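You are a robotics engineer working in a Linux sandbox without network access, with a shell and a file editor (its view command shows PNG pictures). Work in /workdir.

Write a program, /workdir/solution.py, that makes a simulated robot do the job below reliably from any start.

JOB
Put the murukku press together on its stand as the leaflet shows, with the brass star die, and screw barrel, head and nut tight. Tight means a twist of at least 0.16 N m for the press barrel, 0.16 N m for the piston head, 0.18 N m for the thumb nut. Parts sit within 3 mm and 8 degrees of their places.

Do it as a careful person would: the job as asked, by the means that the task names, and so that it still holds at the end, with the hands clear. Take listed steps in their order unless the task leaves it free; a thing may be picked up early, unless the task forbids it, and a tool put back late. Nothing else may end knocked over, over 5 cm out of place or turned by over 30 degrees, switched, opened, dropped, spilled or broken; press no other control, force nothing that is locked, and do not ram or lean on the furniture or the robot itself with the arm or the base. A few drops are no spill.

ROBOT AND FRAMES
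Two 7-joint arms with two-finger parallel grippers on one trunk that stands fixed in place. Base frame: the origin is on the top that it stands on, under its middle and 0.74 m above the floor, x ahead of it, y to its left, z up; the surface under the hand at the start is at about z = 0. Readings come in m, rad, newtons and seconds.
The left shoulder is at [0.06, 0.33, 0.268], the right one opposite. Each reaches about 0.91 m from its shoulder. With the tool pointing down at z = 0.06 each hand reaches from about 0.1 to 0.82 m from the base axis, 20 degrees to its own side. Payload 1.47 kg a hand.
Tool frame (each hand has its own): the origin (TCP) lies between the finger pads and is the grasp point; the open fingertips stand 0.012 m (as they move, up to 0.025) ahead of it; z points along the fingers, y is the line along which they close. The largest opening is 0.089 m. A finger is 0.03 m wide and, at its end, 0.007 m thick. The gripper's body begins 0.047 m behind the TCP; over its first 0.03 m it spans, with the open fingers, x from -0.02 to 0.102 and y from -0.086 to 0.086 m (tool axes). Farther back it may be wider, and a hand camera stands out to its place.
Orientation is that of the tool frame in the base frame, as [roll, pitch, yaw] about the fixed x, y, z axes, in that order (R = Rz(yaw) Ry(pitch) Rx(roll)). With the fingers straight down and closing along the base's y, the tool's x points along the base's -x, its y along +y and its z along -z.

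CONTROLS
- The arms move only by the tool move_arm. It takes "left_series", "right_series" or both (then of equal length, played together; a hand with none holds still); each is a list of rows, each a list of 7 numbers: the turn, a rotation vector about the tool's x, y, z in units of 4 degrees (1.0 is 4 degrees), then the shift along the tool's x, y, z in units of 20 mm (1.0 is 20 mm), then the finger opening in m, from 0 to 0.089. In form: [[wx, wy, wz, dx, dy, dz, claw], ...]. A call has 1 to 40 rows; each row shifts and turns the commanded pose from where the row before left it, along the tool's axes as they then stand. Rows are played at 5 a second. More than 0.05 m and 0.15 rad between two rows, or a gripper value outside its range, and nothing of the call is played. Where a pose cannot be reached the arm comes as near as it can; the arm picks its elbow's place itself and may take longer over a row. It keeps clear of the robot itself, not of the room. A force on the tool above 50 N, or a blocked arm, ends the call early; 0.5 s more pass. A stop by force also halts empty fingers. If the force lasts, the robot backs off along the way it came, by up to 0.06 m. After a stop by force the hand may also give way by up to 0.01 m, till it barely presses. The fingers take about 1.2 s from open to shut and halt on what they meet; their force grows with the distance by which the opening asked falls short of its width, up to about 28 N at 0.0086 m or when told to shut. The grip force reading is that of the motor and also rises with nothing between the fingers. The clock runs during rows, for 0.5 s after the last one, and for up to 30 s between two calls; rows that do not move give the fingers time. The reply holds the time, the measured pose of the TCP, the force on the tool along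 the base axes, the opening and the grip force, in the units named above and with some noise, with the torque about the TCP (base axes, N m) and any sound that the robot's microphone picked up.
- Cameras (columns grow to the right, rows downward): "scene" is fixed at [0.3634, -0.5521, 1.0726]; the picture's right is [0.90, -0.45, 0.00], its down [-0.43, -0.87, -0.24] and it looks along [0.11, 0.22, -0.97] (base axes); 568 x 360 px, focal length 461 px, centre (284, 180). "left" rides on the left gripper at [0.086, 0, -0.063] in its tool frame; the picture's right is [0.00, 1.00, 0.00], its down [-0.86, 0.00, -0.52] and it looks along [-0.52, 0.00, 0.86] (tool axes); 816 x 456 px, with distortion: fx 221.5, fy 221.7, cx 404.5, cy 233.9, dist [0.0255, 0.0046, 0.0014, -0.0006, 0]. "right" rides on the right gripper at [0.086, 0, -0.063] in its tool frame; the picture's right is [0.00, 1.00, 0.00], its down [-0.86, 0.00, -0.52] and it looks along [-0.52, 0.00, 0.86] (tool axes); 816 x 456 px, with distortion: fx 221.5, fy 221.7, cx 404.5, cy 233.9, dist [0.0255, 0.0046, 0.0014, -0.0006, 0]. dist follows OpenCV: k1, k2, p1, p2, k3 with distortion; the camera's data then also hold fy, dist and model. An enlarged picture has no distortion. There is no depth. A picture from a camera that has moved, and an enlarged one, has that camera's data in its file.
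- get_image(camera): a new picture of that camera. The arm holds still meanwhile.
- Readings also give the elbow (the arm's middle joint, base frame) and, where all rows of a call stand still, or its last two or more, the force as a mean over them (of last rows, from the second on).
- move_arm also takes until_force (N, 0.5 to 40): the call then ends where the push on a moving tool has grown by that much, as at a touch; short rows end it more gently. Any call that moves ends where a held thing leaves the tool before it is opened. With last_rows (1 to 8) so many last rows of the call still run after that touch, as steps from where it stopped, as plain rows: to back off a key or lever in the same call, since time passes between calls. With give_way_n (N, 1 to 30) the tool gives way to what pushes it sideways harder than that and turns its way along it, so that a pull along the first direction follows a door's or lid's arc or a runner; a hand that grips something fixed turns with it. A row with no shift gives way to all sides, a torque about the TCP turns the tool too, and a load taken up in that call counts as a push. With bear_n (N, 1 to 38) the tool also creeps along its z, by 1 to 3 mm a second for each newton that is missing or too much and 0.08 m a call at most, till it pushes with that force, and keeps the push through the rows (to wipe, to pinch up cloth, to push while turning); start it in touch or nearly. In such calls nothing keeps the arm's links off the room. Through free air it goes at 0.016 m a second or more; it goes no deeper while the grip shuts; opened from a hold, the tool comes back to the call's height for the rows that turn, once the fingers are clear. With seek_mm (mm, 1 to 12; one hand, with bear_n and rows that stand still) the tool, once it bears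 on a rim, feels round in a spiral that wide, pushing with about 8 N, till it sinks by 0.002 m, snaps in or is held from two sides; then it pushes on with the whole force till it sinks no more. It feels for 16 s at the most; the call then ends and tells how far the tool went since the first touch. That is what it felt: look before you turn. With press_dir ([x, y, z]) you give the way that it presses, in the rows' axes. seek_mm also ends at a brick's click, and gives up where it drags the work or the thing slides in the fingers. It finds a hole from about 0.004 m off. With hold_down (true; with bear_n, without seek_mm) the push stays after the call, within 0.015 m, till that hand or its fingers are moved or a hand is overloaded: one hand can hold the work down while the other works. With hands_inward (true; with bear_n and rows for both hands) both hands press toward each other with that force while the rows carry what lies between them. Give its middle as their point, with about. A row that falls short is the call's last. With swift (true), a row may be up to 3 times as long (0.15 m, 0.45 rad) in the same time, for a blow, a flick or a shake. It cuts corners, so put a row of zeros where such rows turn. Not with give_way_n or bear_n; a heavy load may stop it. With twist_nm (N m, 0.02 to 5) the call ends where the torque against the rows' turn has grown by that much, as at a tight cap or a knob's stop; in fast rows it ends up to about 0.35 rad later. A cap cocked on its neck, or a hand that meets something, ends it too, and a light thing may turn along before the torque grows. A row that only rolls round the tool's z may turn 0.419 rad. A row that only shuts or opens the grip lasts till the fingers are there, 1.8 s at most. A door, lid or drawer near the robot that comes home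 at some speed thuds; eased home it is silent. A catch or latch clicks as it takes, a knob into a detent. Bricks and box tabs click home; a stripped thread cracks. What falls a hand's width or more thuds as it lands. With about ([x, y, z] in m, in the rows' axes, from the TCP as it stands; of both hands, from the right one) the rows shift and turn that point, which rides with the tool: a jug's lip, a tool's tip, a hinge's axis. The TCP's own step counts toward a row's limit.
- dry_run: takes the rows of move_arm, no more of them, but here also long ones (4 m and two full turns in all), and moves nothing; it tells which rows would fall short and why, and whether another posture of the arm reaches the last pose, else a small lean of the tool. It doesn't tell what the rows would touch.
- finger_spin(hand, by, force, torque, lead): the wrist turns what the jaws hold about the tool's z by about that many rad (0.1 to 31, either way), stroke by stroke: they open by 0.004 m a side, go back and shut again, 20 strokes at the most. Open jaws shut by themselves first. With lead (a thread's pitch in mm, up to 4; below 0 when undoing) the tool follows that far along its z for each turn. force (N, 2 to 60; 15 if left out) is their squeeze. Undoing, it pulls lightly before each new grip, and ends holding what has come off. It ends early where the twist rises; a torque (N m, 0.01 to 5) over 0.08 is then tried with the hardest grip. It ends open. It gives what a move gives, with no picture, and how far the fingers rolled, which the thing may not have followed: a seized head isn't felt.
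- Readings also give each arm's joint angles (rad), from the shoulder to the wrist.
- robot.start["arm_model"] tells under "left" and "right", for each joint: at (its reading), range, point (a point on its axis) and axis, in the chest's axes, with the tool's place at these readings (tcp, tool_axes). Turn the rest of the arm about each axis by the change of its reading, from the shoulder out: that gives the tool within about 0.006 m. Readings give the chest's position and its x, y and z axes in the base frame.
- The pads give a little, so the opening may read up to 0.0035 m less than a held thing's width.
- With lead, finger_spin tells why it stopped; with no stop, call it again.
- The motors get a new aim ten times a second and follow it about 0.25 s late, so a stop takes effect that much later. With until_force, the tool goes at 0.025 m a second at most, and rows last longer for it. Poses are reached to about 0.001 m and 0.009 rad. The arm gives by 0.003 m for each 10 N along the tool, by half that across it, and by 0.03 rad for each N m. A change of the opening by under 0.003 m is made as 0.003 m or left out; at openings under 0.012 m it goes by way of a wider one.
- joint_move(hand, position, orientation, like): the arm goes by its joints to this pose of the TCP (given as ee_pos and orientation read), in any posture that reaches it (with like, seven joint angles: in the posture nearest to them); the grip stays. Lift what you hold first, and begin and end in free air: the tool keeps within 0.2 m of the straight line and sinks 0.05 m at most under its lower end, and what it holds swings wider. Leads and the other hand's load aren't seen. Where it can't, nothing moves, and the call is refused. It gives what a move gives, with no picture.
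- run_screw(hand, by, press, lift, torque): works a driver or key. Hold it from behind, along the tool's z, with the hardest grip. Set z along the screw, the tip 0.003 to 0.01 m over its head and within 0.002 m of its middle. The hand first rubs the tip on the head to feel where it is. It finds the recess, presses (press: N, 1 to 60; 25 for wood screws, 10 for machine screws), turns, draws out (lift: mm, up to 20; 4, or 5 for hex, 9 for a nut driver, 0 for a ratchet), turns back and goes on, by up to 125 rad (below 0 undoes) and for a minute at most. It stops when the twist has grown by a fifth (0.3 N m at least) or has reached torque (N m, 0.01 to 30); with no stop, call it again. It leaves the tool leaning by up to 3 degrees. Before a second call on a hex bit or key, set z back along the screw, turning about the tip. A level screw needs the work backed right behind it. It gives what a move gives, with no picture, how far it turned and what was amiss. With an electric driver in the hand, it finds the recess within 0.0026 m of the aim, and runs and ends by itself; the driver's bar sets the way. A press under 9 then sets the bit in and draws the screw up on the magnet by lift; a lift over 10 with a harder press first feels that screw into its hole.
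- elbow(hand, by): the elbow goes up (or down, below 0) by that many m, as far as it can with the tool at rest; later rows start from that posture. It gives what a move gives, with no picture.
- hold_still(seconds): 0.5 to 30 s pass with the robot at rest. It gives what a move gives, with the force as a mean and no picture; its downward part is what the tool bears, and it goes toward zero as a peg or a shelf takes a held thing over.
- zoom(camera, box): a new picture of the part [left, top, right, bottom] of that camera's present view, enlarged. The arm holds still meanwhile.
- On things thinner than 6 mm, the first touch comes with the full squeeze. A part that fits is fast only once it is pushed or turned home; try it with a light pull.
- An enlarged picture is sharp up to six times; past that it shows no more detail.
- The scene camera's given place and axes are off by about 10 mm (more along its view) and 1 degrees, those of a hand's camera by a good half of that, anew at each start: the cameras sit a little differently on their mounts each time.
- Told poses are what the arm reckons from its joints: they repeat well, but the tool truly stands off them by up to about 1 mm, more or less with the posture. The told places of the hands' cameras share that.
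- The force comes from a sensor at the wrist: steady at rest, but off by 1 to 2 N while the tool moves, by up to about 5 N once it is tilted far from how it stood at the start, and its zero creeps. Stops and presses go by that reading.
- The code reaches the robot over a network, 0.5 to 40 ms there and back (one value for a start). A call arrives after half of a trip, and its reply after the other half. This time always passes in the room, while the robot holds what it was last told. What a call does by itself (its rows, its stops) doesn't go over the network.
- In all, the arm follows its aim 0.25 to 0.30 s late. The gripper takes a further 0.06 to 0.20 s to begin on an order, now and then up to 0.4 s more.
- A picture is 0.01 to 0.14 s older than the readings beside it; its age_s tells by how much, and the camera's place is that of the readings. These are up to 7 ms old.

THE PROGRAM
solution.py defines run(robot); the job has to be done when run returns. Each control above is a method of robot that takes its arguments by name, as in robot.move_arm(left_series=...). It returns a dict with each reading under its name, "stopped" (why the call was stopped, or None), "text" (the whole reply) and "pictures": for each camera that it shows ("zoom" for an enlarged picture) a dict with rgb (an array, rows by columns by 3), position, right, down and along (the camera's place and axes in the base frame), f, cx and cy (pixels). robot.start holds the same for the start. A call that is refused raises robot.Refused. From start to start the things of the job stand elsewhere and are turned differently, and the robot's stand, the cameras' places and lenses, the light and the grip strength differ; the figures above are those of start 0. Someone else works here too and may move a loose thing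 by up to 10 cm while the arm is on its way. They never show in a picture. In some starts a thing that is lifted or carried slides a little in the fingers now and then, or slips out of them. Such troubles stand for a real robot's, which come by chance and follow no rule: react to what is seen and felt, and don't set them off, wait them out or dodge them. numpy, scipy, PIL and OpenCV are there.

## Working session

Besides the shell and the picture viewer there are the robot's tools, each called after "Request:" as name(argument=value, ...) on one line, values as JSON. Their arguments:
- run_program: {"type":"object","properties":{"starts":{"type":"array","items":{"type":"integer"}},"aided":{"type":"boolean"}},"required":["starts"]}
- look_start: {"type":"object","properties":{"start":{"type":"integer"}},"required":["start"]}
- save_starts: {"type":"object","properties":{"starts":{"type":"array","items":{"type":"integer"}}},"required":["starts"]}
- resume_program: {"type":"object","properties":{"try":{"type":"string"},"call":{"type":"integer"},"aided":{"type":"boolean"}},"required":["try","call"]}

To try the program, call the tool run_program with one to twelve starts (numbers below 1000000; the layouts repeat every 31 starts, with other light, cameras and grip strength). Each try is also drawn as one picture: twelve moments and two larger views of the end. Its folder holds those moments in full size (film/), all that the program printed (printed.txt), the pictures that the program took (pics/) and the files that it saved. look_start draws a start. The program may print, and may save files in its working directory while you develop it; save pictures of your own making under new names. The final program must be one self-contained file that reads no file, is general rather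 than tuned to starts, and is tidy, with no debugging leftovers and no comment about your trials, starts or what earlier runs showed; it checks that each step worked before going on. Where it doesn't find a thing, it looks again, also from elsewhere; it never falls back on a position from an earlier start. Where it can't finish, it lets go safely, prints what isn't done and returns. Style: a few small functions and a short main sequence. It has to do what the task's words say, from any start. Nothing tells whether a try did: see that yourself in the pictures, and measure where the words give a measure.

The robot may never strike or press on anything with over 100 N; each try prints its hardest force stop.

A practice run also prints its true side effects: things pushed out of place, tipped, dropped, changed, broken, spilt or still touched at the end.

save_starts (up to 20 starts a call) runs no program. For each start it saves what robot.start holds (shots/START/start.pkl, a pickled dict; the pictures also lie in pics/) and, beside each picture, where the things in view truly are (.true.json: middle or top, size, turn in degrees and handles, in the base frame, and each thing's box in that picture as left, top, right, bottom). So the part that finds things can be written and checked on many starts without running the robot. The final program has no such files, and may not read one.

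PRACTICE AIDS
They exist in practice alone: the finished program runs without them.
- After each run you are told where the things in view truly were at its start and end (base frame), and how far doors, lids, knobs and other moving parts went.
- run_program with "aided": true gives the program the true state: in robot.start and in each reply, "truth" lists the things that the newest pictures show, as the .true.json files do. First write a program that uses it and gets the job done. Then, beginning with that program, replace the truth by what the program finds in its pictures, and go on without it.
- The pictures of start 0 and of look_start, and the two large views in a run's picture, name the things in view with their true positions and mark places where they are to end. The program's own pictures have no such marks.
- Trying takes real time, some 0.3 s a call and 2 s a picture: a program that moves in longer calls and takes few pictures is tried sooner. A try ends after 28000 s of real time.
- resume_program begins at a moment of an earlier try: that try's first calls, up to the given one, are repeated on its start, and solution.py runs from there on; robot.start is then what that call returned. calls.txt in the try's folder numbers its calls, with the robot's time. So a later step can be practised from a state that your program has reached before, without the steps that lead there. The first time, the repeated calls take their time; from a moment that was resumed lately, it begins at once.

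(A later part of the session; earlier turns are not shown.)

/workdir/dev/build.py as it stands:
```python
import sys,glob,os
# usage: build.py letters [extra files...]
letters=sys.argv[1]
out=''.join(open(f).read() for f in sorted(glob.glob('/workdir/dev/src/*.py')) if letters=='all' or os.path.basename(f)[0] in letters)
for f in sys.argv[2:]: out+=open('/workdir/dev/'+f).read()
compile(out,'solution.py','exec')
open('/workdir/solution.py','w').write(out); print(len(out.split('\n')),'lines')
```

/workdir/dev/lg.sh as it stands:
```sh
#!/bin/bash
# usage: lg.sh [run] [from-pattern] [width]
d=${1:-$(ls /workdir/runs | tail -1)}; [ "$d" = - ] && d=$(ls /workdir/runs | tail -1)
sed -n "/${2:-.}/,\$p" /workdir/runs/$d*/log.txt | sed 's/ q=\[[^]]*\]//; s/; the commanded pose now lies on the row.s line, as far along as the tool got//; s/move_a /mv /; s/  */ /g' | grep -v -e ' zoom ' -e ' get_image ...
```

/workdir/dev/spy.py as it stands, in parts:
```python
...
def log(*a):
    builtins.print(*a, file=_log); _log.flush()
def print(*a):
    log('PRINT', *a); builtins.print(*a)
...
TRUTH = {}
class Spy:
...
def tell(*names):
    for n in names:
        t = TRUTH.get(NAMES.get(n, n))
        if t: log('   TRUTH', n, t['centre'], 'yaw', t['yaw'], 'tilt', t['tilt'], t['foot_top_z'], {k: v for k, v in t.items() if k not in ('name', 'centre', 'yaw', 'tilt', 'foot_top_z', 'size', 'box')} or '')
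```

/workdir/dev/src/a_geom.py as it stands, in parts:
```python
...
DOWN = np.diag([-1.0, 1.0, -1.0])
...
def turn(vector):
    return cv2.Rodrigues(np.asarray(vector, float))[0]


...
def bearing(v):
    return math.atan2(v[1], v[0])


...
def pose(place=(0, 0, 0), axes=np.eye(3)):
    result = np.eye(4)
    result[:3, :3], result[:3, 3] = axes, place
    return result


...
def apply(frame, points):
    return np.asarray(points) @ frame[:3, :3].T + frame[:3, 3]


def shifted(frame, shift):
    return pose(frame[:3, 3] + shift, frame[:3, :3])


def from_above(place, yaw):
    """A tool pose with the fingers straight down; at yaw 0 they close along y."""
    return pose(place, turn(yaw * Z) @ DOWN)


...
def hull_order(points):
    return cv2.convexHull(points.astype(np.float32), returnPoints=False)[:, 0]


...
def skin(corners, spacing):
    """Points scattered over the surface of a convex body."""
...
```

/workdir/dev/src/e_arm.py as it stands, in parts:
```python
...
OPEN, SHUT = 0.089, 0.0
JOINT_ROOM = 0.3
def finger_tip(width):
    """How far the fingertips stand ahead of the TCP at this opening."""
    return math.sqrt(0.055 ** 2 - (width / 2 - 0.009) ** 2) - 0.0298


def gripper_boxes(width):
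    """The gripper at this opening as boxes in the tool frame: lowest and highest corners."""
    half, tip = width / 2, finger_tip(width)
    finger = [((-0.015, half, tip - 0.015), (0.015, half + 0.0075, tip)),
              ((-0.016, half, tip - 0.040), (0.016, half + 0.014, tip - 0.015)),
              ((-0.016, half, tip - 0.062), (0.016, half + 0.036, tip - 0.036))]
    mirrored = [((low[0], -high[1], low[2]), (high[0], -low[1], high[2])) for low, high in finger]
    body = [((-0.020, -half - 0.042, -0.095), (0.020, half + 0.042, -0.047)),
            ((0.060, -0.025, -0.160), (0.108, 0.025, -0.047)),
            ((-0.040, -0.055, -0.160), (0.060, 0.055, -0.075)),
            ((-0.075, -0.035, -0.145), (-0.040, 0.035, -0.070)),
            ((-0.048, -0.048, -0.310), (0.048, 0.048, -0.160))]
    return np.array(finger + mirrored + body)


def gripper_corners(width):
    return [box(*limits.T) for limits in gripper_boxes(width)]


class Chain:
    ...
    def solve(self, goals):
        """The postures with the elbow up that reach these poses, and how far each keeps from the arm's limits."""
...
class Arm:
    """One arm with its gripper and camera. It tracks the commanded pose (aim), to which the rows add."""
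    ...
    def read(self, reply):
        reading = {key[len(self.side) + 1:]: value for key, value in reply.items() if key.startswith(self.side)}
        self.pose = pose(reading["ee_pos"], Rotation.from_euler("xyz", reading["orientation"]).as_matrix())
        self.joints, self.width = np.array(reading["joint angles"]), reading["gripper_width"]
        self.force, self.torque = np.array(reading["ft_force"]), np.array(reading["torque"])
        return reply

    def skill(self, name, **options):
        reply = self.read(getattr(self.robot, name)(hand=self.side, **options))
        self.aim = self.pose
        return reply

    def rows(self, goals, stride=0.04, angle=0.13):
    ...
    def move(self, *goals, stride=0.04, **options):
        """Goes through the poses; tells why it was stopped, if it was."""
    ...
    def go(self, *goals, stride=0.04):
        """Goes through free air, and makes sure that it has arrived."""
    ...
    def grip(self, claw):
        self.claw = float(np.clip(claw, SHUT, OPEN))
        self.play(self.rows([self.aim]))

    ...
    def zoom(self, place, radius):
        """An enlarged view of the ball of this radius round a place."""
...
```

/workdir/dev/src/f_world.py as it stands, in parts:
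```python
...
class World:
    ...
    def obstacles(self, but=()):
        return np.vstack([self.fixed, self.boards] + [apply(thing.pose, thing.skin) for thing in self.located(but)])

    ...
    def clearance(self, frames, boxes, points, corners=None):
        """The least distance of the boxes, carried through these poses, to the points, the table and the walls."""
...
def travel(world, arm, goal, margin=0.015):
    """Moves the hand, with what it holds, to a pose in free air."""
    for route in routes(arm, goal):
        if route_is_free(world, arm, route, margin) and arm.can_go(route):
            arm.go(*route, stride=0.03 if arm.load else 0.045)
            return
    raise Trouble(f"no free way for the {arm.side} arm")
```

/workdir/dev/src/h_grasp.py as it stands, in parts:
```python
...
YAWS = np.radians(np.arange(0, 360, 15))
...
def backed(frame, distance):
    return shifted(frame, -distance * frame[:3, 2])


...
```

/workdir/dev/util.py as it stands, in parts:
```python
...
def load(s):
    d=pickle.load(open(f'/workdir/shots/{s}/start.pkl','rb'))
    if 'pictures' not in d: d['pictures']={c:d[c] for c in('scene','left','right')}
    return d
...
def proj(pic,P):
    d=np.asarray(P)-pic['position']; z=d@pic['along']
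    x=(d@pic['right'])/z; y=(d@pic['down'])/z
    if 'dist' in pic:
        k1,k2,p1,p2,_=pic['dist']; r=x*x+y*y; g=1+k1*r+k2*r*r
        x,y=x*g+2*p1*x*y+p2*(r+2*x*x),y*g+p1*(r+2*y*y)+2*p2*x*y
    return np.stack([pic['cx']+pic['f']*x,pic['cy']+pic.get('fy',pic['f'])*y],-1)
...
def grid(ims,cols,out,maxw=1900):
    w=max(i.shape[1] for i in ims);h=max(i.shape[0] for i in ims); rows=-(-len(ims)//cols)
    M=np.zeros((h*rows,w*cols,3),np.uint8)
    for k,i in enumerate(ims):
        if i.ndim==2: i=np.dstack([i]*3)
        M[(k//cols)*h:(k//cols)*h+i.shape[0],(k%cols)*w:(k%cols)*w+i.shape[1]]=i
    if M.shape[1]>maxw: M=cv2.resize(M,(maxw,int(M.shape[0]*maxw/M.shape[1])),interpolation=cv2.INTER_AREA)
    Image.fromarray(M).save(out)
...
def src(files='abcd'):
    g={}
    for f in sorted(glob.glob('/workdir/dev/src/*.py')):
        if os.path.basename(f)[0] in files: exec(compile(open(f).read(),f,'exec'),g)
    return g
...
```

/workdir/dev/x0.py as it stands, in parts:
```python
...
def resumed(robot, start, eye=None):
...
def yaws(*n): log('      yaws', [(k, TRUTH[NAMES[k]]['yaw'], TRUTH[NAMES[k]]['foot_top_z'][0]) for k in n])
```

```bash
cd /workdir; dev/lg.sh | sed "s/t=[0-9]* //" | grep -v -e "{'n': [0-9]*} " | cut -c1-420
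```

```text
 #3 hold_s r {'seconds': 0.5} p=[ 0.6444 -0.3306 0.1005] tilt=0.3 yaw=-128 f=[ 0.4 -0.1 -0.4] tq=[ 0.01 0.06 -0.01] w=0.0704 g=0 
 #7 mv r {'n': 10, 'until_force': 6} p=[ 0.7122 -0.4425 0.0461] tilt=0.3 yaw=-155 f=[0.5 0.3 0. ] tq=[-0.04 0.09 -0.01] w=0.0363 g=0 
 #14 mv r {'n': 4, 'until_force': 4.0} p=[ 0.5387 -0.111 0.0513] tilt=0.4 yaw=90 f=[ 0.6 0. -0.9] tq=[ 0.01 0.1 -0.01] w=0.0205 g=28 
 #15 mv r {'n': 11, 'until_force': 4.0} p=[ 0.539 -0.1106 0.0461] tilt=0.3 yaw=90 f=[0.7 0.1 0. ] tq=[-0.02 0.1 -0.01] w=0.0205 g=28 stopped in row 8 (right hand): FORCE
[ 0.5392 -0.1423 0.0228]
0.7983870967741935 [ 0.5385 -0.1439 0.0231]
 TRUTH crank [0.539, -0.143, 0.023] yaw 90.0 tilt 0 [0.0, 0.046] 
 #27 mv r {'n': 11, 'until_force': 6} p=[ 0.5378 -0.1755 0.0272] tilt=0.1 yaw=-91 f=[ 0.9 0. -0.4] tq=[-0.01 0.14 -0.02] w=0.0360 g=0 
 #33 mv r {'n': 10, 'until_force': 3} p=[ 0.4154 -0.1491 0.1862] tilt=0.3 yaw=-153 f=[ 0.8 0.2 -1. ] tq=[-0.05 0.16 -0.01] w=0.0192 g=28 
 #34 mv r {'n': 21, 'until_force': 3} p=[ 0.4163 -0.149 0.1781] tilt=0.3 yaw=-153 f=[ 1.2 -0.5 -0.5] tq=[-0.1 0.09 -0.01] w=0.0192 g=28 stopped in row 10 (right hand): FORCE
crank -0.002079541649599087
 TRUTH head [0.416, -0.149, 0.1] yaw -52.0 tilt 0 [0.035, 0.166] 
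 TRUTH crank [0.445, -0.134, 0.174] yaw 27.0 tilt 0 [0.151, 0.197] 
 #36 mv r {'n': 40, 'bear_n': 4, 'twist_nm': 0.06} p=[ 0.4157 -0.1484 0.1705] tilt=0.1 yaw=120 f=[ 0.5 0.4 -0.9] tq=[-0.03 0.1 -0.01] w=0.0189 g=28 stopped in row 31 (right hand): the torque grew by the amount asked; the commanded pose is now the measured one
 TRUTH head [0.416, -0.149, 0.1] yaw -56.0 tilt 0 [0.035, 0.166] 
 TRUTH crank [0.432, -0.177, 0.167] yaw -60.0 tilt 0 [0.144, 0.19] 
 #38 mv r {'n': 10, 'bear_n': 6} p=[ 0.4169 -0.1482 0.169 ] tilt=0.1 yaw=120 f=[-1.3 -1. 4.2] tq=[-0.03 0.22 -0.01] w=0.0189 g=28 
 TRUTH head [0.416, -0.149, 0.1] yaw -56.0 tilt 0 [0.035, 0.166] 
 TRUTH crank [0.433, -0.176, 0.165] yaw -60.0 tilt 0 [0.142, 0.188] 
 TRUTH head [0.416, -0.149, 0.1] yaw -56.0 tilt 0 [0.035, 0.166] 
 TRUTH crank [0.435, -0.177, 0.162] yaw -56.0 tilt 7 [0.134, 0.19] 
 #49 mv r {'n': 11, 'until_force': 6} p=[ 0.6363 -0.4102 0.0442] tilt=0.0 yaw=165 f=[0.6 0.2 0.1] tq=[-0.03 0.1 -0.01] w=0.0372 g=0 
 #56 mv r {'n': 10, 'until_force': 3} p=[ 0.4162 -0.1493 0.1797] tilt=0.1 yaw=-153 f=[ 0.6 0.2 -0.2] tq=[-0.04 0.1 -0.01] w=0.0211 g=27 
 #57 mv r {'n': 11, 'until_force': 3} p=[ 0.4164 -0.1493 0.1791] tilt=0.1 yaw=-153 f=[0.7 0.2 0.3] tq=[-0.07 0.16 -0.01] w=0.0211 g=28 stopped in row 4 (right hand): FORCE
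washer 0.003936375665354791
 TRUTH head [0.416, -0.149, 0.1] yaw -56.0 tilt 0 [0.035, 0.166] 
 TRUTH washer [0.417, -0.149, 0.158] yaw -4.0 tilt 0 [0.156, 0.159] 
 TRUTH head [0.416, -0.149, 0.1] yaw -56.0 tilt 0 [0.035, 0.166] 
 TRUTH washer [0.417, -0.149, 0.156] yaw -5.0 tilt 7 [0.153, 0.16] 
 #66 mv r {'n': 10, 'until_force': 6} p=[ 0.646 -0.3307 0.042 ] tilt=0.4 yaw=-178 f=[ 0.6 0.2 -0.2] tq=[-0.04 0.11 0. ] w=0.0443 g=0 
 #72 mv r {'n': 7, 'until_force': 3} p=[ 0.417 -0.1481 0.199 ] tilt=0.2 yaw=-153 f=[ 0.8 0.1 -0.4] tq=[-0.02 0.14 -0.01] w=0.0279 g=28 
 #73 mv r {'n': 18, 'until_force': 3} p=[ 0.4166 -0.1488 0.1926] tilt=0.1 yaw=-153 f=[ 0.7 -0.6 0.2] tq=[0.01 0.14 0. ] w=0.0279 g=28 stopped in row 9 (right hand): FORCE
nut -0.002872255750516639
 TRUTH head [0.416, -0.149, 0.1] yaw -56.0 tilt 0 [0.035, 0.166] 
 TRUTH nut [0.416, -0.149, 0.17] yaw -123.0 tilt 0 [0.163, 0.177] 
 #75 finger r {'by': 6, 'force': 20, 'torque': 0.22, 'lead': 1.0} p=[ 0.4157 -0.1482 0.1912] tilt=0.5 yaw=-137 f=[0.8 0.2 0.1] tq=[-0.03 0.14 -0.01] w=0.0418 g=0 fingers rolled: 6.004 | strokes: 4
 yaws [('nut', -107.0, 0.162), ('head', -56.0, 0.035), ('ring', -11.0, 0.017)]
 #77 finger r {'by': 6, 'force': 20, 'torque': 0.22, 'lead': 1.0} p=[ 0.4162 -0.1486 0.1911] tilt=0.4 yaw=59 f=[ 0.5 0.4 -0.1] tq=[-0.07 0.1 -0.01] w=0.0418 g=0 fingers rolled: 6.004 | strokes: 3
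 yaws [('nut', -90.0, 0.161), ('head', -59.0, 0.035), ('ring', -14.0, 0.017)]
```

```bash
cd /workdir; tail -1 runs/019_start28/calls.txt; cat > dev/x2.py <<'E'

def run(robot):
    robot = Spy(robot)
    world = resumed(robot, 28, [-0.0007,-0.0062,-0.006,0.0003,0.0057,0.0005]); L, R = world.arms; T = world.things
    S = np.array([0.4163, -0.149, 0])
    for k in range(3):
        R.skill('finger_spin', by=12, force=20, torque=0.22, lead=1.0); R.zoom(S + 0.16 * Z, 0.1); yaws('nut', 'head', 'ring'); tell('crank')
E
python dev/build.py abcdefh spy.py x0.py x2.py
```

```text
298 657.0 s zoom
917 lines
```

Request:
resume_program(try="019_start28", call=298, aided=true)

```text
start 28: the program ran to its end; ended at 817 s after 9 calls; force stops 0; side effects: none; picture: runs/020_start28/film.png
truly, at the start (base frame, m): press stand middle [0.416, -0.15, 0.011], turned -102.0 degrees; die ring middle [0.297, 0.003, 0.02], turned -178.0 degrees; star die middle [0.152, 0.039, 0.022], turned -53.0 degrees; crank middle [0.741, -0.429, 0.023], turned -155.0 degrees; washer middle [0.636, -0.41, 0.023], turned -45.0 degrees; press barrel middle [0.265, 0.115, 0.037], turned -125.0 degrees; piston head middle [0.591, -0.251, 0.04], turned 43.0 degrees; thumb nut middle [0.645, -0.331, 0.019], turned -148.0 degrees; murukku press leaflet middle [0.57, 0.046, 0.133], turned -44.0 degrees; crank board middle [0.633, -0.329, 0.011], turned -45.0 degrees; ribbon die middle [0.2, -0.025, 0.022], turned -53.0 degrees; die board middle [0.192, 0.069, 0.011], turned -53.0 degrees
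truly, at the end (base frame, m): press stand middle [0.416, -0.149, 0.011], turned -107.0 degrees; die ring middle [0.414, -0.149, 0.025], turned 151.0 degrees; crank middle [0.407, -0.118, 0.165], turned 103.0 degrees; washer middle [0.414, -0.15, 0.155], turned 136.0 degrees; press barrel middle [0.414, -0.149, 0.07], turned 177.0 degrees; piston head middle [0.414, -0.149, 0.1], turned 105.0 degrees; thumb nut middle [0.414, -0.149, 0.164], turned 22.0 degrees; murukku press leaflet middle [0.57, 0.046, 0.133], turned -44.0 degrees; ribbon die middle [0.2, -0.025, 0.022], turned -53.0 degrees; crank board middle [0.633, -0.329, 0.011], turned -45.0 degrees; die board middle [0.192, 0.069, 0.011], turned -53.0 degrees; sev die middle [0.104, 0.102, 0.022], turned -53.0 degrees
```

```bash
cd /workdir; dev/lg.sh | sed "s/t=[0-9]* //" | cut -c1-420; tail -3 runs/020*/calls.txt; ls runs/019_start28/pics | grep png | tr '\n' ' '
```

```text
 #3 hold_s r {'seconds': 0.5} p=[ 0.4163 -0.1485 0.1911] tilt=0.3 yaw=59 f=[0.3 0.2 0. ] tq=[-0.03 0.06 -0.01] w=0.0418 g=0 
 #4 finger r {'by': 12, 'force': 20, 'torque': 0.22, 'lead': 1.0} p=[ 0.4175 -0.1494 0.1889] tilt=0.6 yaw=91 f=[0.9 0.4 0.2] tq=[-0.06 0.14 -0.01] w=0.0418 g=0 fingers rolled: 12.008 | strokes: 5
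 yaws [('nut', -57.0, 0.159), ('head', -62.0, 0.035), ('ring', -16.0, 0.017)]
 TRUTH crank [0.433, -0.18, 0.162] yaw -62.0 tilt 7 [0.134, 0.19] 
 #6 finger r {'by': 12, 'force': 20, 'torque': 0.22, 'lead': 1.0} p=[ 0.4163 -0.1495 0.186 ] tilt=0.7 yaw=123 f=[0.8 0.6 0.2] tq=[-0.09 0.13 -0.01] w=0.0418 g=0 fingers rolled: 12.008 | strokes: 6
 yaws [('nut', -24.0, 0.157), ('head', -87.0, 0.035), ('ring', -41.0, 0.017)]
 TRUTH crank [0.417, -0.182, 0.164] yaw -89.0 tilt 1 [0.141, 0.188] 
 #8 finger r {'by': 12, 'force': 20, 'torque': 0.22, 'lead': 1.0} p=[ 0.4159 -0.1486 0.1855] tilt=0.6 yaw=156 f=[0.8 0.4 0.3] tq=[-0.07 0.12 -0.01] w=0.0418 g=0 fingers rolled: 12.008 | strokes: 6
 yaws [('nut', 22.0, 0.157), ('head', 105.0, 0.035), ('ring', 151.0, 0.017)]
 TRUTH crank [0.407, -0.118, 0.165] yaw 103.0 tilt 0 [0.142, 0.188] 
305 761.1 s zoom
306 816.5 s finger_spin
307 816.5 s zoom
261_zoom.png 262_right.png 263_scene.png 273_zoom.png 282_zoom.png 285_zoom.png 294_zoom.png 297_zoom.png 300_zoom.png 302_zoom.png 306_zoom.png 318_zoom.png 321_zoom.png 325_zoom.png 335_zoom.png 338_zoom.png 341_zoom.png 343_zoom.png 
```

```bash
cd /workdir; cat > dev/x2.py <<'E'

def run(robot):
    robot = Spy(robot)
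    world = resumed(robot, 28, [-0.0007,-0.0062,-0.006,0.0003,0.0057,0.0005]); L, R = world.arms; T = world.things
    c = np.array([0.4145, -0.1492, 0.1855]); yaw = math.radians(-153 + 90)
    R.claw = 0.042
    R.go(from_above(c, math.radians(156)), from_above(c, math.radians(220)), from_above(c, yaw))
    R.grip(SHUT); robot.get_image(camera='right'); yaws('nut', 'head', 'ring')
    for depth in (0.0, 0.002, 0.004, 0.006):
        R.move(from_above(c - depth * Z, yaw), stride=0.001)
        for k in range(4):
            yaw -= math.radians(7)
            R.move(from_above(c - depth * Z, yaw)); yaws('nut', 'head', 'ring')
E
python dev/build.py abcdefh spy.py x0.py x2.py
```

```text
923 lines
```

Request:
resume_program(try="020_start28", call=307, aided=true)

```text
start 28: the program ran to its end; ended at 840 s after 26 calls; force stops 0; side effects: press nut is still touched; picture: runs/021_start28/film.png
truly, at the start (base frame, m): press stand middle [0.416, -0.15, 0.011], turned -102.0 degrees; die ring middle [0.297, 0.003, 0.02], turned -178.0 degrees; star die middle [0.152, 0.039, 0.022], turned -53.0 degrees; crank middle [0.741, -0.429, 0.023], turned -155.0 degrees; washer middle [0.636, -0.41, 0.023], turned -45.0 degrees; press barrel middle [0.265, 0.115, 0.037], turned -125.0 degrees; piston head middle [0.591, -0.251, 0.04], turned 43.0 degrees; thumb nut middle [0.645, -0.331, 0.019], turned -148.0 degrees; murukku press leaflet middle [0.57, 0.046, 0.133], turned -44.0 degrees; crank board middle [0.633, -0.329, 0.011], turned -45.0 degrees; ribbon die middle [0.2, -0.025, 0.022], turned -53.0 degrees; die board middle [0.192, 0.069, 0.011], turned -53.0 degrees
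truly, at the end (base frame, m): press stand middle [0.416, -0.149, 0.011], turned -108.0 degrees; die ring middle [0.415, -0.15, 0.025], turned 67.0 degrees; crank middle [0.446, -0.139, 0.165], turned 19.0 degrees; washer middle [0.415, -0.149, 0.155], turned 52.0 degrees; press barrel middle [0.415, -0.15, 0.07], turned 93.0 degrees; piston head middle [0.415, -0.15, 0.1], turned 21.0 degrees; thumb nut middle [0.415, -0.15, 0.164], turned -66.0 degrees; murukku press leaflet middle [0.57, 0.046, 0.133], turned -44.0 degrees; ribbon die middle [0.2, -0.025, 0.022], turned -53.0 degrees; crank board middle [0.633, -0.329, 0.011], turned -45.0 degrees; die board middle [0.192, 0.069, 0.011], turned -53.0 degrees; sev die middle [0.104, 0.102, 0.022], turned -53.0 degrees
```

```bash
cd /workdir; dev/lg.sh | sed "s/t=[0-9]* //; s/mv r {'n': [0-9]*}//; s/, 0.0[0-9]*)//g" | cut -c1-420
```

```text
 #3 hold_s r {'seconds': 0.5} p=[ 0.4158 -0.1483 0.1854] tilt=0.6 yaw=156 f=[0.9 0.6 0.3] tq=[-0.09 0.13 -0.01] w=0.0418 g=0 
 #4  p=[ 0.4145 -0.1496 0.1853] tilt=0.4 yaw=-63 f=[0.7 0.5 0.2] tq=[-0.08 0.11 -0.01] w=0.0418 g=0 
 #5  p=[ 0.4147 -0.1497 0.1855] tilt=0.4 yaw=-63 f=[1.4 0.7 0.5] tq=[-0.08 0.15 -0.01] w=0.0279 g=27 
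 yaws [('nut', 22.0, 0.157), ('head', 105.0, ('ring', 151.0]
 #7  p=[ 0.4147 -0.1497 0.1855] tilt=0.4 yaw=-63 f=[1.6 0.8 0.5] tq=[-0.08 0.15 -0.01] w=0.0279 g=28 
 #8  p=[ 0.4145 -0.1497 0.1855] tilt=0.4 yaw=-70 f=[0.6 0.4 0.7] tq=[-0.02 0.15 0.1 ] w=0.0279 g=28 
 yaws [('nut', 16.0, 0.157), ('head', 98.0, ('ring', 144.0]
 #9  p=[ 0.4149 -0.1496 0.1854] tilt=0.4 yaw=-77 f=[1. 0. 0.6] tq=[-0.06 0.12 0.11] w=0.0279 g=28 
 yaws [('nut', 9.0, 0.157), ('head', 92.0, ('ring', 137.0]
 #10  p=[ 0.4147 -0.1494 0.1854] tilt=0.4 yaw=-84 f=[0.8 0.1 0.7] tq=[-0.09 0.16 0.09] w=0.0279 g=28 
 yaws [('nut', 2.0, 0.157), ('head', 84.0, ('ring', 130.0]
 #11  p=[ 0.4147 -0.1493 0.1854] tilt=0.3 yaw=-91 f=[1.2 0.7 0.6] tq=[-0.1 0.14 0.08] w=0.0279 g=28 
 yaws [('nut', -5.0, 0.157), ('head', 78.0, ('ring', 123.0]
 #12  p=[ 0.4149 -0.1493 0.1854] tilt=0.4 yaw=-91 f=[-0.1 1. 4.6] tq=[-0.07 0.21 0.04] w=0.0279 g=28 
 #13  p=[ 0.4153 -0.1497 0.1853] tilt=0.4 yaw=-98 f=[ 1.9 -0.6 4. ] tq=[-0.13 -0.04 0.15] w=0.0279 g=27 
 yaws [('nut', -11.0, 0.157), ('head', 72.0, ('ring', 118.0]
 #14  p=[ 0.4149 -0.1494 0.1851] tilt=0.2 yaw=-105 f=[0. 0. 5.2] tq=[-0.12 0.05 0.14] w=0.0279 g=28 
 yaws [('nut', -16.0, 0.157), ('head', 67.0, ('ring', 113.0]
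 #15  p=[ 0.4158 -0.1499 0.185 ] tilt=0.5 yaw=-112 f=[2.3 0.8 4.5] tq=[-0.07 0.11 0.08] w=0.0279 g=28 
 yaws [('nut', -23.0, 0.157), ('head', 61.0, ('ring', 106.0]
 #16  p=[ 0.4149 -0.1499 0.1848] tilt=0.4 yaw=-119 f=[1.2 0.7 3. ] tq=[-0.06 0.13 0.13] w=0.0279 g=28 
 yaws [('nut', -28.0, 0.157), ('head', 56.0, ('ring', 102.0]
 #17  p=[ 0.415 -0.1498 0.1848] tilt=0.5 yaw=-119 f=[ 0.6 -0.5 7.2] tq=[-0.07 0.16 0.06] w=0.0279 g=28 
 #18  p=[ 0.4152 -0.1497 0.184 ] tilt=0.4 yaw=-126 f=[-0.3 0.3 6.4] tq=[-0.06 0.15 0.02] w=0.0276 g=28 
 yaws [('nut', -28.0, 0.157), ('head', 56.0, ('ring', 102.0]
 #19  p=[ 0.4152 -0.1494 0.1835] tilt=0.4 yaw=-133 f=[-0.2 0.5 6. ] tq=[-0.07 0.14 0.17] w=0.0273 g=28 
 yaws [('nut', -29.0, 0.157), ('head', 55.0, ('ring', 100.0]
 #20  p=[ 0.4148 -0.1498 0.1833] tilt=0.4 yaw=-140 f=[-0.2 0.3 6.1] tq=[-0.08 0.1 0.14] w=0.0267 g=28 
 yaws [('nut', -34.0, 0.157), ('head', 50.0, ('ring', 95.0]
 #21  p=[ 0.4151 -0.1496 0.1833] tilt=0.4 yaw=-147 f=[2.4 1. 5.1] tq=[-0.08 0.1 0.13] w=0.0273 g=28 
 yaws [('nut', -41.0, 0.157), ('head', 43.0, ('ring', 89.0]
 #22  p=[ 0.4155 -0.1496 0.183 ] tilt=0.4 yaw=-147 f=[0.5 0.7 9.3] tq=[-0.08 0.15 0.05] w=0.0273 g=28 
 #23  p=[ 0.4156 -0.1487 0.1829] tilt=0.4 yaw=-154 f=[0.5 1.2 9. ] tq=[0.04 0.16 0.21] w=0.0273 g=28 
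 yaws [('nut', -47.0, 0.157), ('head', 39.0, ('ring', 84.0]
 #24  p=[ 0.4158 -0.1488 0.1827] tilt=0.4 yaw=-161 f=[0.6 0.3 9. ] tq=[0.08 0.08 0.19] w=0.0273 g=28 
 yaws [('nut', -53.0, 0.157), ('head', 34.0, ('ring', 79.0]
 #25  p=[ 0.4155 -0.1494 0.1828] tilt=0.5 yaw=-168 f=[1.6 1.4 6.9] tq=[-0.06 0.15 0.16] w=0.0273 g=27 
 yaws [('nut', -59.0, 0.157), ('head', 28.0, ('ring', 74.0]
 #26  p=[ 0.4156 -0.1498 0.1827] tilt=0.4 yaw=-175 f=[ 0.4 -0.9 7.8] tq=[-0.06 0.07 0.16] w=0.0273 g=28 
 yaws [('nut', -66.0, 0.157), ('head', 21.0, ('ring', 67.0]
```

```bash
cd /workdir/dev; cat > t5.py <<'E'
from util import *
g=src('abcde'); globals().update(g)
class R: pass
c=[]
for s in list(range(31))+[31,32,37,62,1000]:
    r=R(); r.start=load(s); p=r.start['pictures']['scene']
    for side in('left','right'):
        a=Arm(r,side); mid=apply(a.pose,[0,0,-0.1]); u=proj(p,mid[None])[0]; d=mid-p['position']
        if 90<u[0]<480 and 70<u[1]<290: c.append((abs(d[2])/np.linalg.norm(d),np.linalg.norm(d),s,side,a,p,d))
c.sort(key=lambda t:t[0])
ims=[]
for el,dist,s,side,a,p,d in c[:8]:
    print(s,side,round(el,2),round(dist,2),np.round(a.pose[:3,:3].T@d/dist,2))
    k=5; im=cv2.resize(p['rgb'],None,fx=k,fy=k,interpolation=cv2.INTER_CUBIC)
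    for cs in gripper_corners(a.width):
        uv=proj(p,apply(a.pose,cs))*k
        cv2.polylines(im,[np.int32(uv[hull_order(uv)])],True,(255,0,0),1)
    u=proj(p,apply(a.pose,[[0,0,-0.11]]))[0]*k; h=int(0.19*p['f']/dist*k)
    im=cv2.getRectSubPix(im,(2*h,2*h),(float(u[0]),float(u[1])))
    ims.append(cv2.resize(im,(470,470),interpolation=cv2.INTER_AREA))
grid(ims,4,'a.png')
E
python t5.py
```

```text
1 left 0.34 0.58 [-0.05 -0.94  0.34]
21 right 0.48 0.62 [0.15 0.86 0.48]
3 left 0.57 0.77 [-0.5  -0.66  0.57]
30 right 0.7 0.61 [0.39 0.6  0.7 ]
7 right 0.7 0.64 [0.42 0.58 0.7 ]
13 left 0.72 0.78 [-0.67 -0.18  0.72]
31 right 0.75 0.69 [0.5  0.43 0.75]
37 left 0.76 0.75 [-0.51  0.39  0.76]
```

View /workdir/dev/a.png

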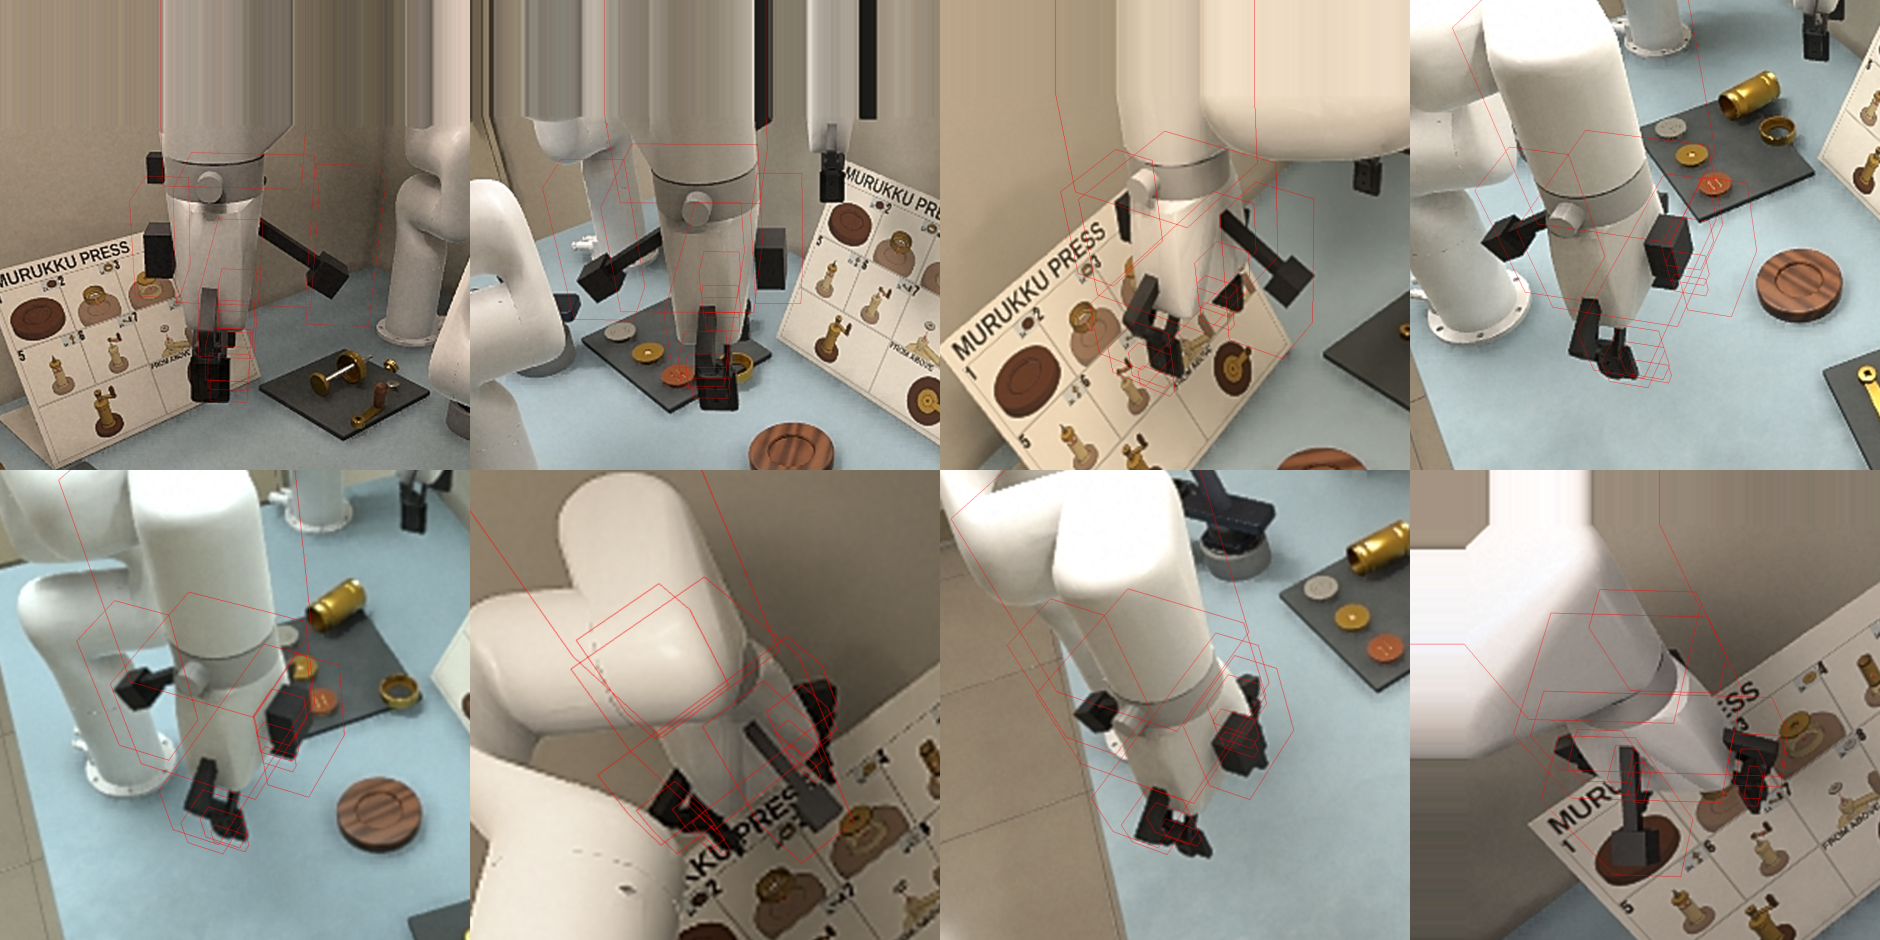

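```bash
cd /workdir; python - <<'E'
p='/workdir/dev/src/e_arm.py'
s=open(p).read()
i=s.index("    body = [((-0.020"); j=s.index("    return np.array(finger + mirrored")
s=s[:i]+'''    body = [((-0.020, -half - 0.042, -0.095), (0.020, half + 0.042, -0.047)),
            ((-0.030, -0.058, -0.100), (0.030, 0.058, -0.060)),
            ((-0.042, -0.062, -0.170), (0.042, 0.062, -0.090)),
            ((0.068, -0.018, -0.100), (0.110, 0.018, -0.047)),
            ((0.035, -0.012, -0.135), (0.080, 0.012, -0.070)),
            ((-0.058, -0.022, -0.180), (-0.030, 0.022, -0.068)),
            ((-0.046, -0.046, -0.310), (0.046, 0.046, -0.170))]
'''+s[j:]
open(p,'w').write(s)
E
cat > dev/x2.py <<'E'

def hand_points(frame, width):
    return apply(frame, np.vstack([skin(c, 0.008) for c in gripper_corners(width)]))

def run(robot):
    robot = Spy(robot)
    world = resumed(robot, 28, [-0.0007,-0.0062,-0.006,0.0003,0.0057,0.0005]); L, R = world.arms; T = world.things
    robot.get_image(camera='right'); tell('head', 'crank', 'nut')
    S = np.array(TRUTH['piston head']['centre']) * (1, 1, 0)
    for n, z in (('stand', 0), ('ring', 0.017), ('barrel', 0.0226), ('head', 0.035), ('crank', 0.142), ('washer', 0.154), ('nut', 0.157)):
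        T[n].pose = pose(S + z * Z, turn(math.radians(TRUTH['crank']['yaw']) * Z))
    T['die'].pose = None
    R.go(shifted(R.aim, 0.12 * Z))
    points = world.obstacles()
    best = []
    for az, pitch, z in itertools.product(YAWS, np.radians([-90, -85, -80, 80, 70, 60]), (0.075, 0.085, 0.095)):
        axes = turn(az * Z) @ turn(pitch * Y) @ DOWN
        best.append(pose(S + z * Z + (0.01 - finger_tip(0.05)) * axes[:, 2], axes))
    joints, room = L.chain.solve(np.array(best)); _, room2 = L.chain.solve(np.array([backed(b, 0.07) for b in best]))
    opts = []
    for b, r, q in zip(best, np.minimum(room, room2), joints):
        if r > JOINT_ROOM:
            c = world.clearance([backed(b, d) for d in (0, 0.03, 0.07)], gripper_boxes(0.08), points)
            if c > 0.005: opts.append((c, r, b, q)); log(round(c, 4), round(r, 2), b[:3, 2].round(2), b[2, 0].round(2), b[2, 3].round(3), q.round(1))
    c, r, b, q = max(opts, key=lambda o: min(o[0], 0.01) + 0.005 * o[1] - 0.05 * o[2][2, 3])
    L.claw = 0.08
    travel(world, L, backed(b, 0.07))
    L.move(b, stride=0.004, until_force=5); L.grip(SHUT)
    other = hand_points(b, 0.05); c = S + 0.1865 * Z
    for yaw in YAWS: log('  yaw', round(math.degrees(yaw)), world.clearance([from_above(c, yaw)], gripper_boxes(0.042), other), robot.dry_run(right_series=R.rows([from_above(c, yaw)], 0.3, 1.0))['text'][:100].replace('\n', ' '))
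    yaw = bearing(b[:3, 2]) + math.pi + 0.6
    R.claw = 0.042
    travel(world, R, from_above(c + 0.06 * Z, yaw)); R.go(from_above(c, yaw)); robot.get_image(camera='scene')
    for stroke in range(5):
        R.grip(SHUT)
        for k in range(5):
            R.move(from_above(c, yaw - 0.25 * (k + 1))); yaws('nut', 'head', 'ring')
        R.grip(0.042); R.go(from_above(c, yaw)); c[2] -= 0.0001
E
python dev/build.py abcdefh spy.py x0.py x2.py
```

```text
950 lines
```

Request:
resume_program(try="020_start28", call=305, aided=true)

```text
start 28: the program ran to its end; ended at 846 s after 90 calls; force stops 0; side effects: press barrel is still touched; picture: runs/022_start28/film.png
truly, at the start (base frame, m): press stand middle [0.416, -0.15, 0.011], turned -102.0 degrees; die ring middle [0.297, 0.003, 0.02], turned -178.0 degrees; star die middle [0.152, 0.039, 0.022], turned -53.0 degrees; crank middle [0.741, -0.429, 0.023], turned -155.0 degrees; washer middle [0.636, -0.41, 0.023], turned -45.0 degrees; press barrel middle [0.265, 0.115, 0.037], turned -125.0 degrees; piston head middle [0.591, -0.251, 0.04], turned 43.0 degrees; thumb nut middle [0.645, -0.331, 0.019], turned -148.0 degrees; murukku press leaflet middle [0.57, 0.046, 0.133], turned -44.0 degrees; crank board middle [0.633, -0.329, 0.011], turned -45.0 degrees; ribbon die middle [0.2, -0.025, 0.022], turned -53.0 degrees; die board middle [0.192, 0.069, 0.011], turned -53.0 degrees
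truly, at the end (base frame, m): press stand middle [0.417, -0.149, 0.011], turned -105.0 degrees; die ring middle [0.416, -0.15, 0.025], turned -41.0 degrees; crank middle [0.417, -0.182, 0.165], turned -89.0 degrees; washer middle [0.417, -0.149, 0.155], turned -56.0 degrees; press barrel middle [0.416, -0.15, 0.07], turned -15.0 degrees; piston head middle [0.416, -0.15, 0.1], turned -87.0 degrees; thumb nut middle [0.416, -0.15, 0.164], turned 178.0 degrees; ribbon die middle [0.2, -0.025, 0.022], turned -53.0 degrees; murukku press leaflet middle [0.57, 0.046, 0.133], turned -44.0 degrees; crank board middle [0.633, -0.329, 0.011], turned -45.0 degrees; die board middle [0.192, 0.069, 0.011], turned -53.0 degrees; sev die middle [0.104, 0.102, 0.022], turned -53.0 degrees
```

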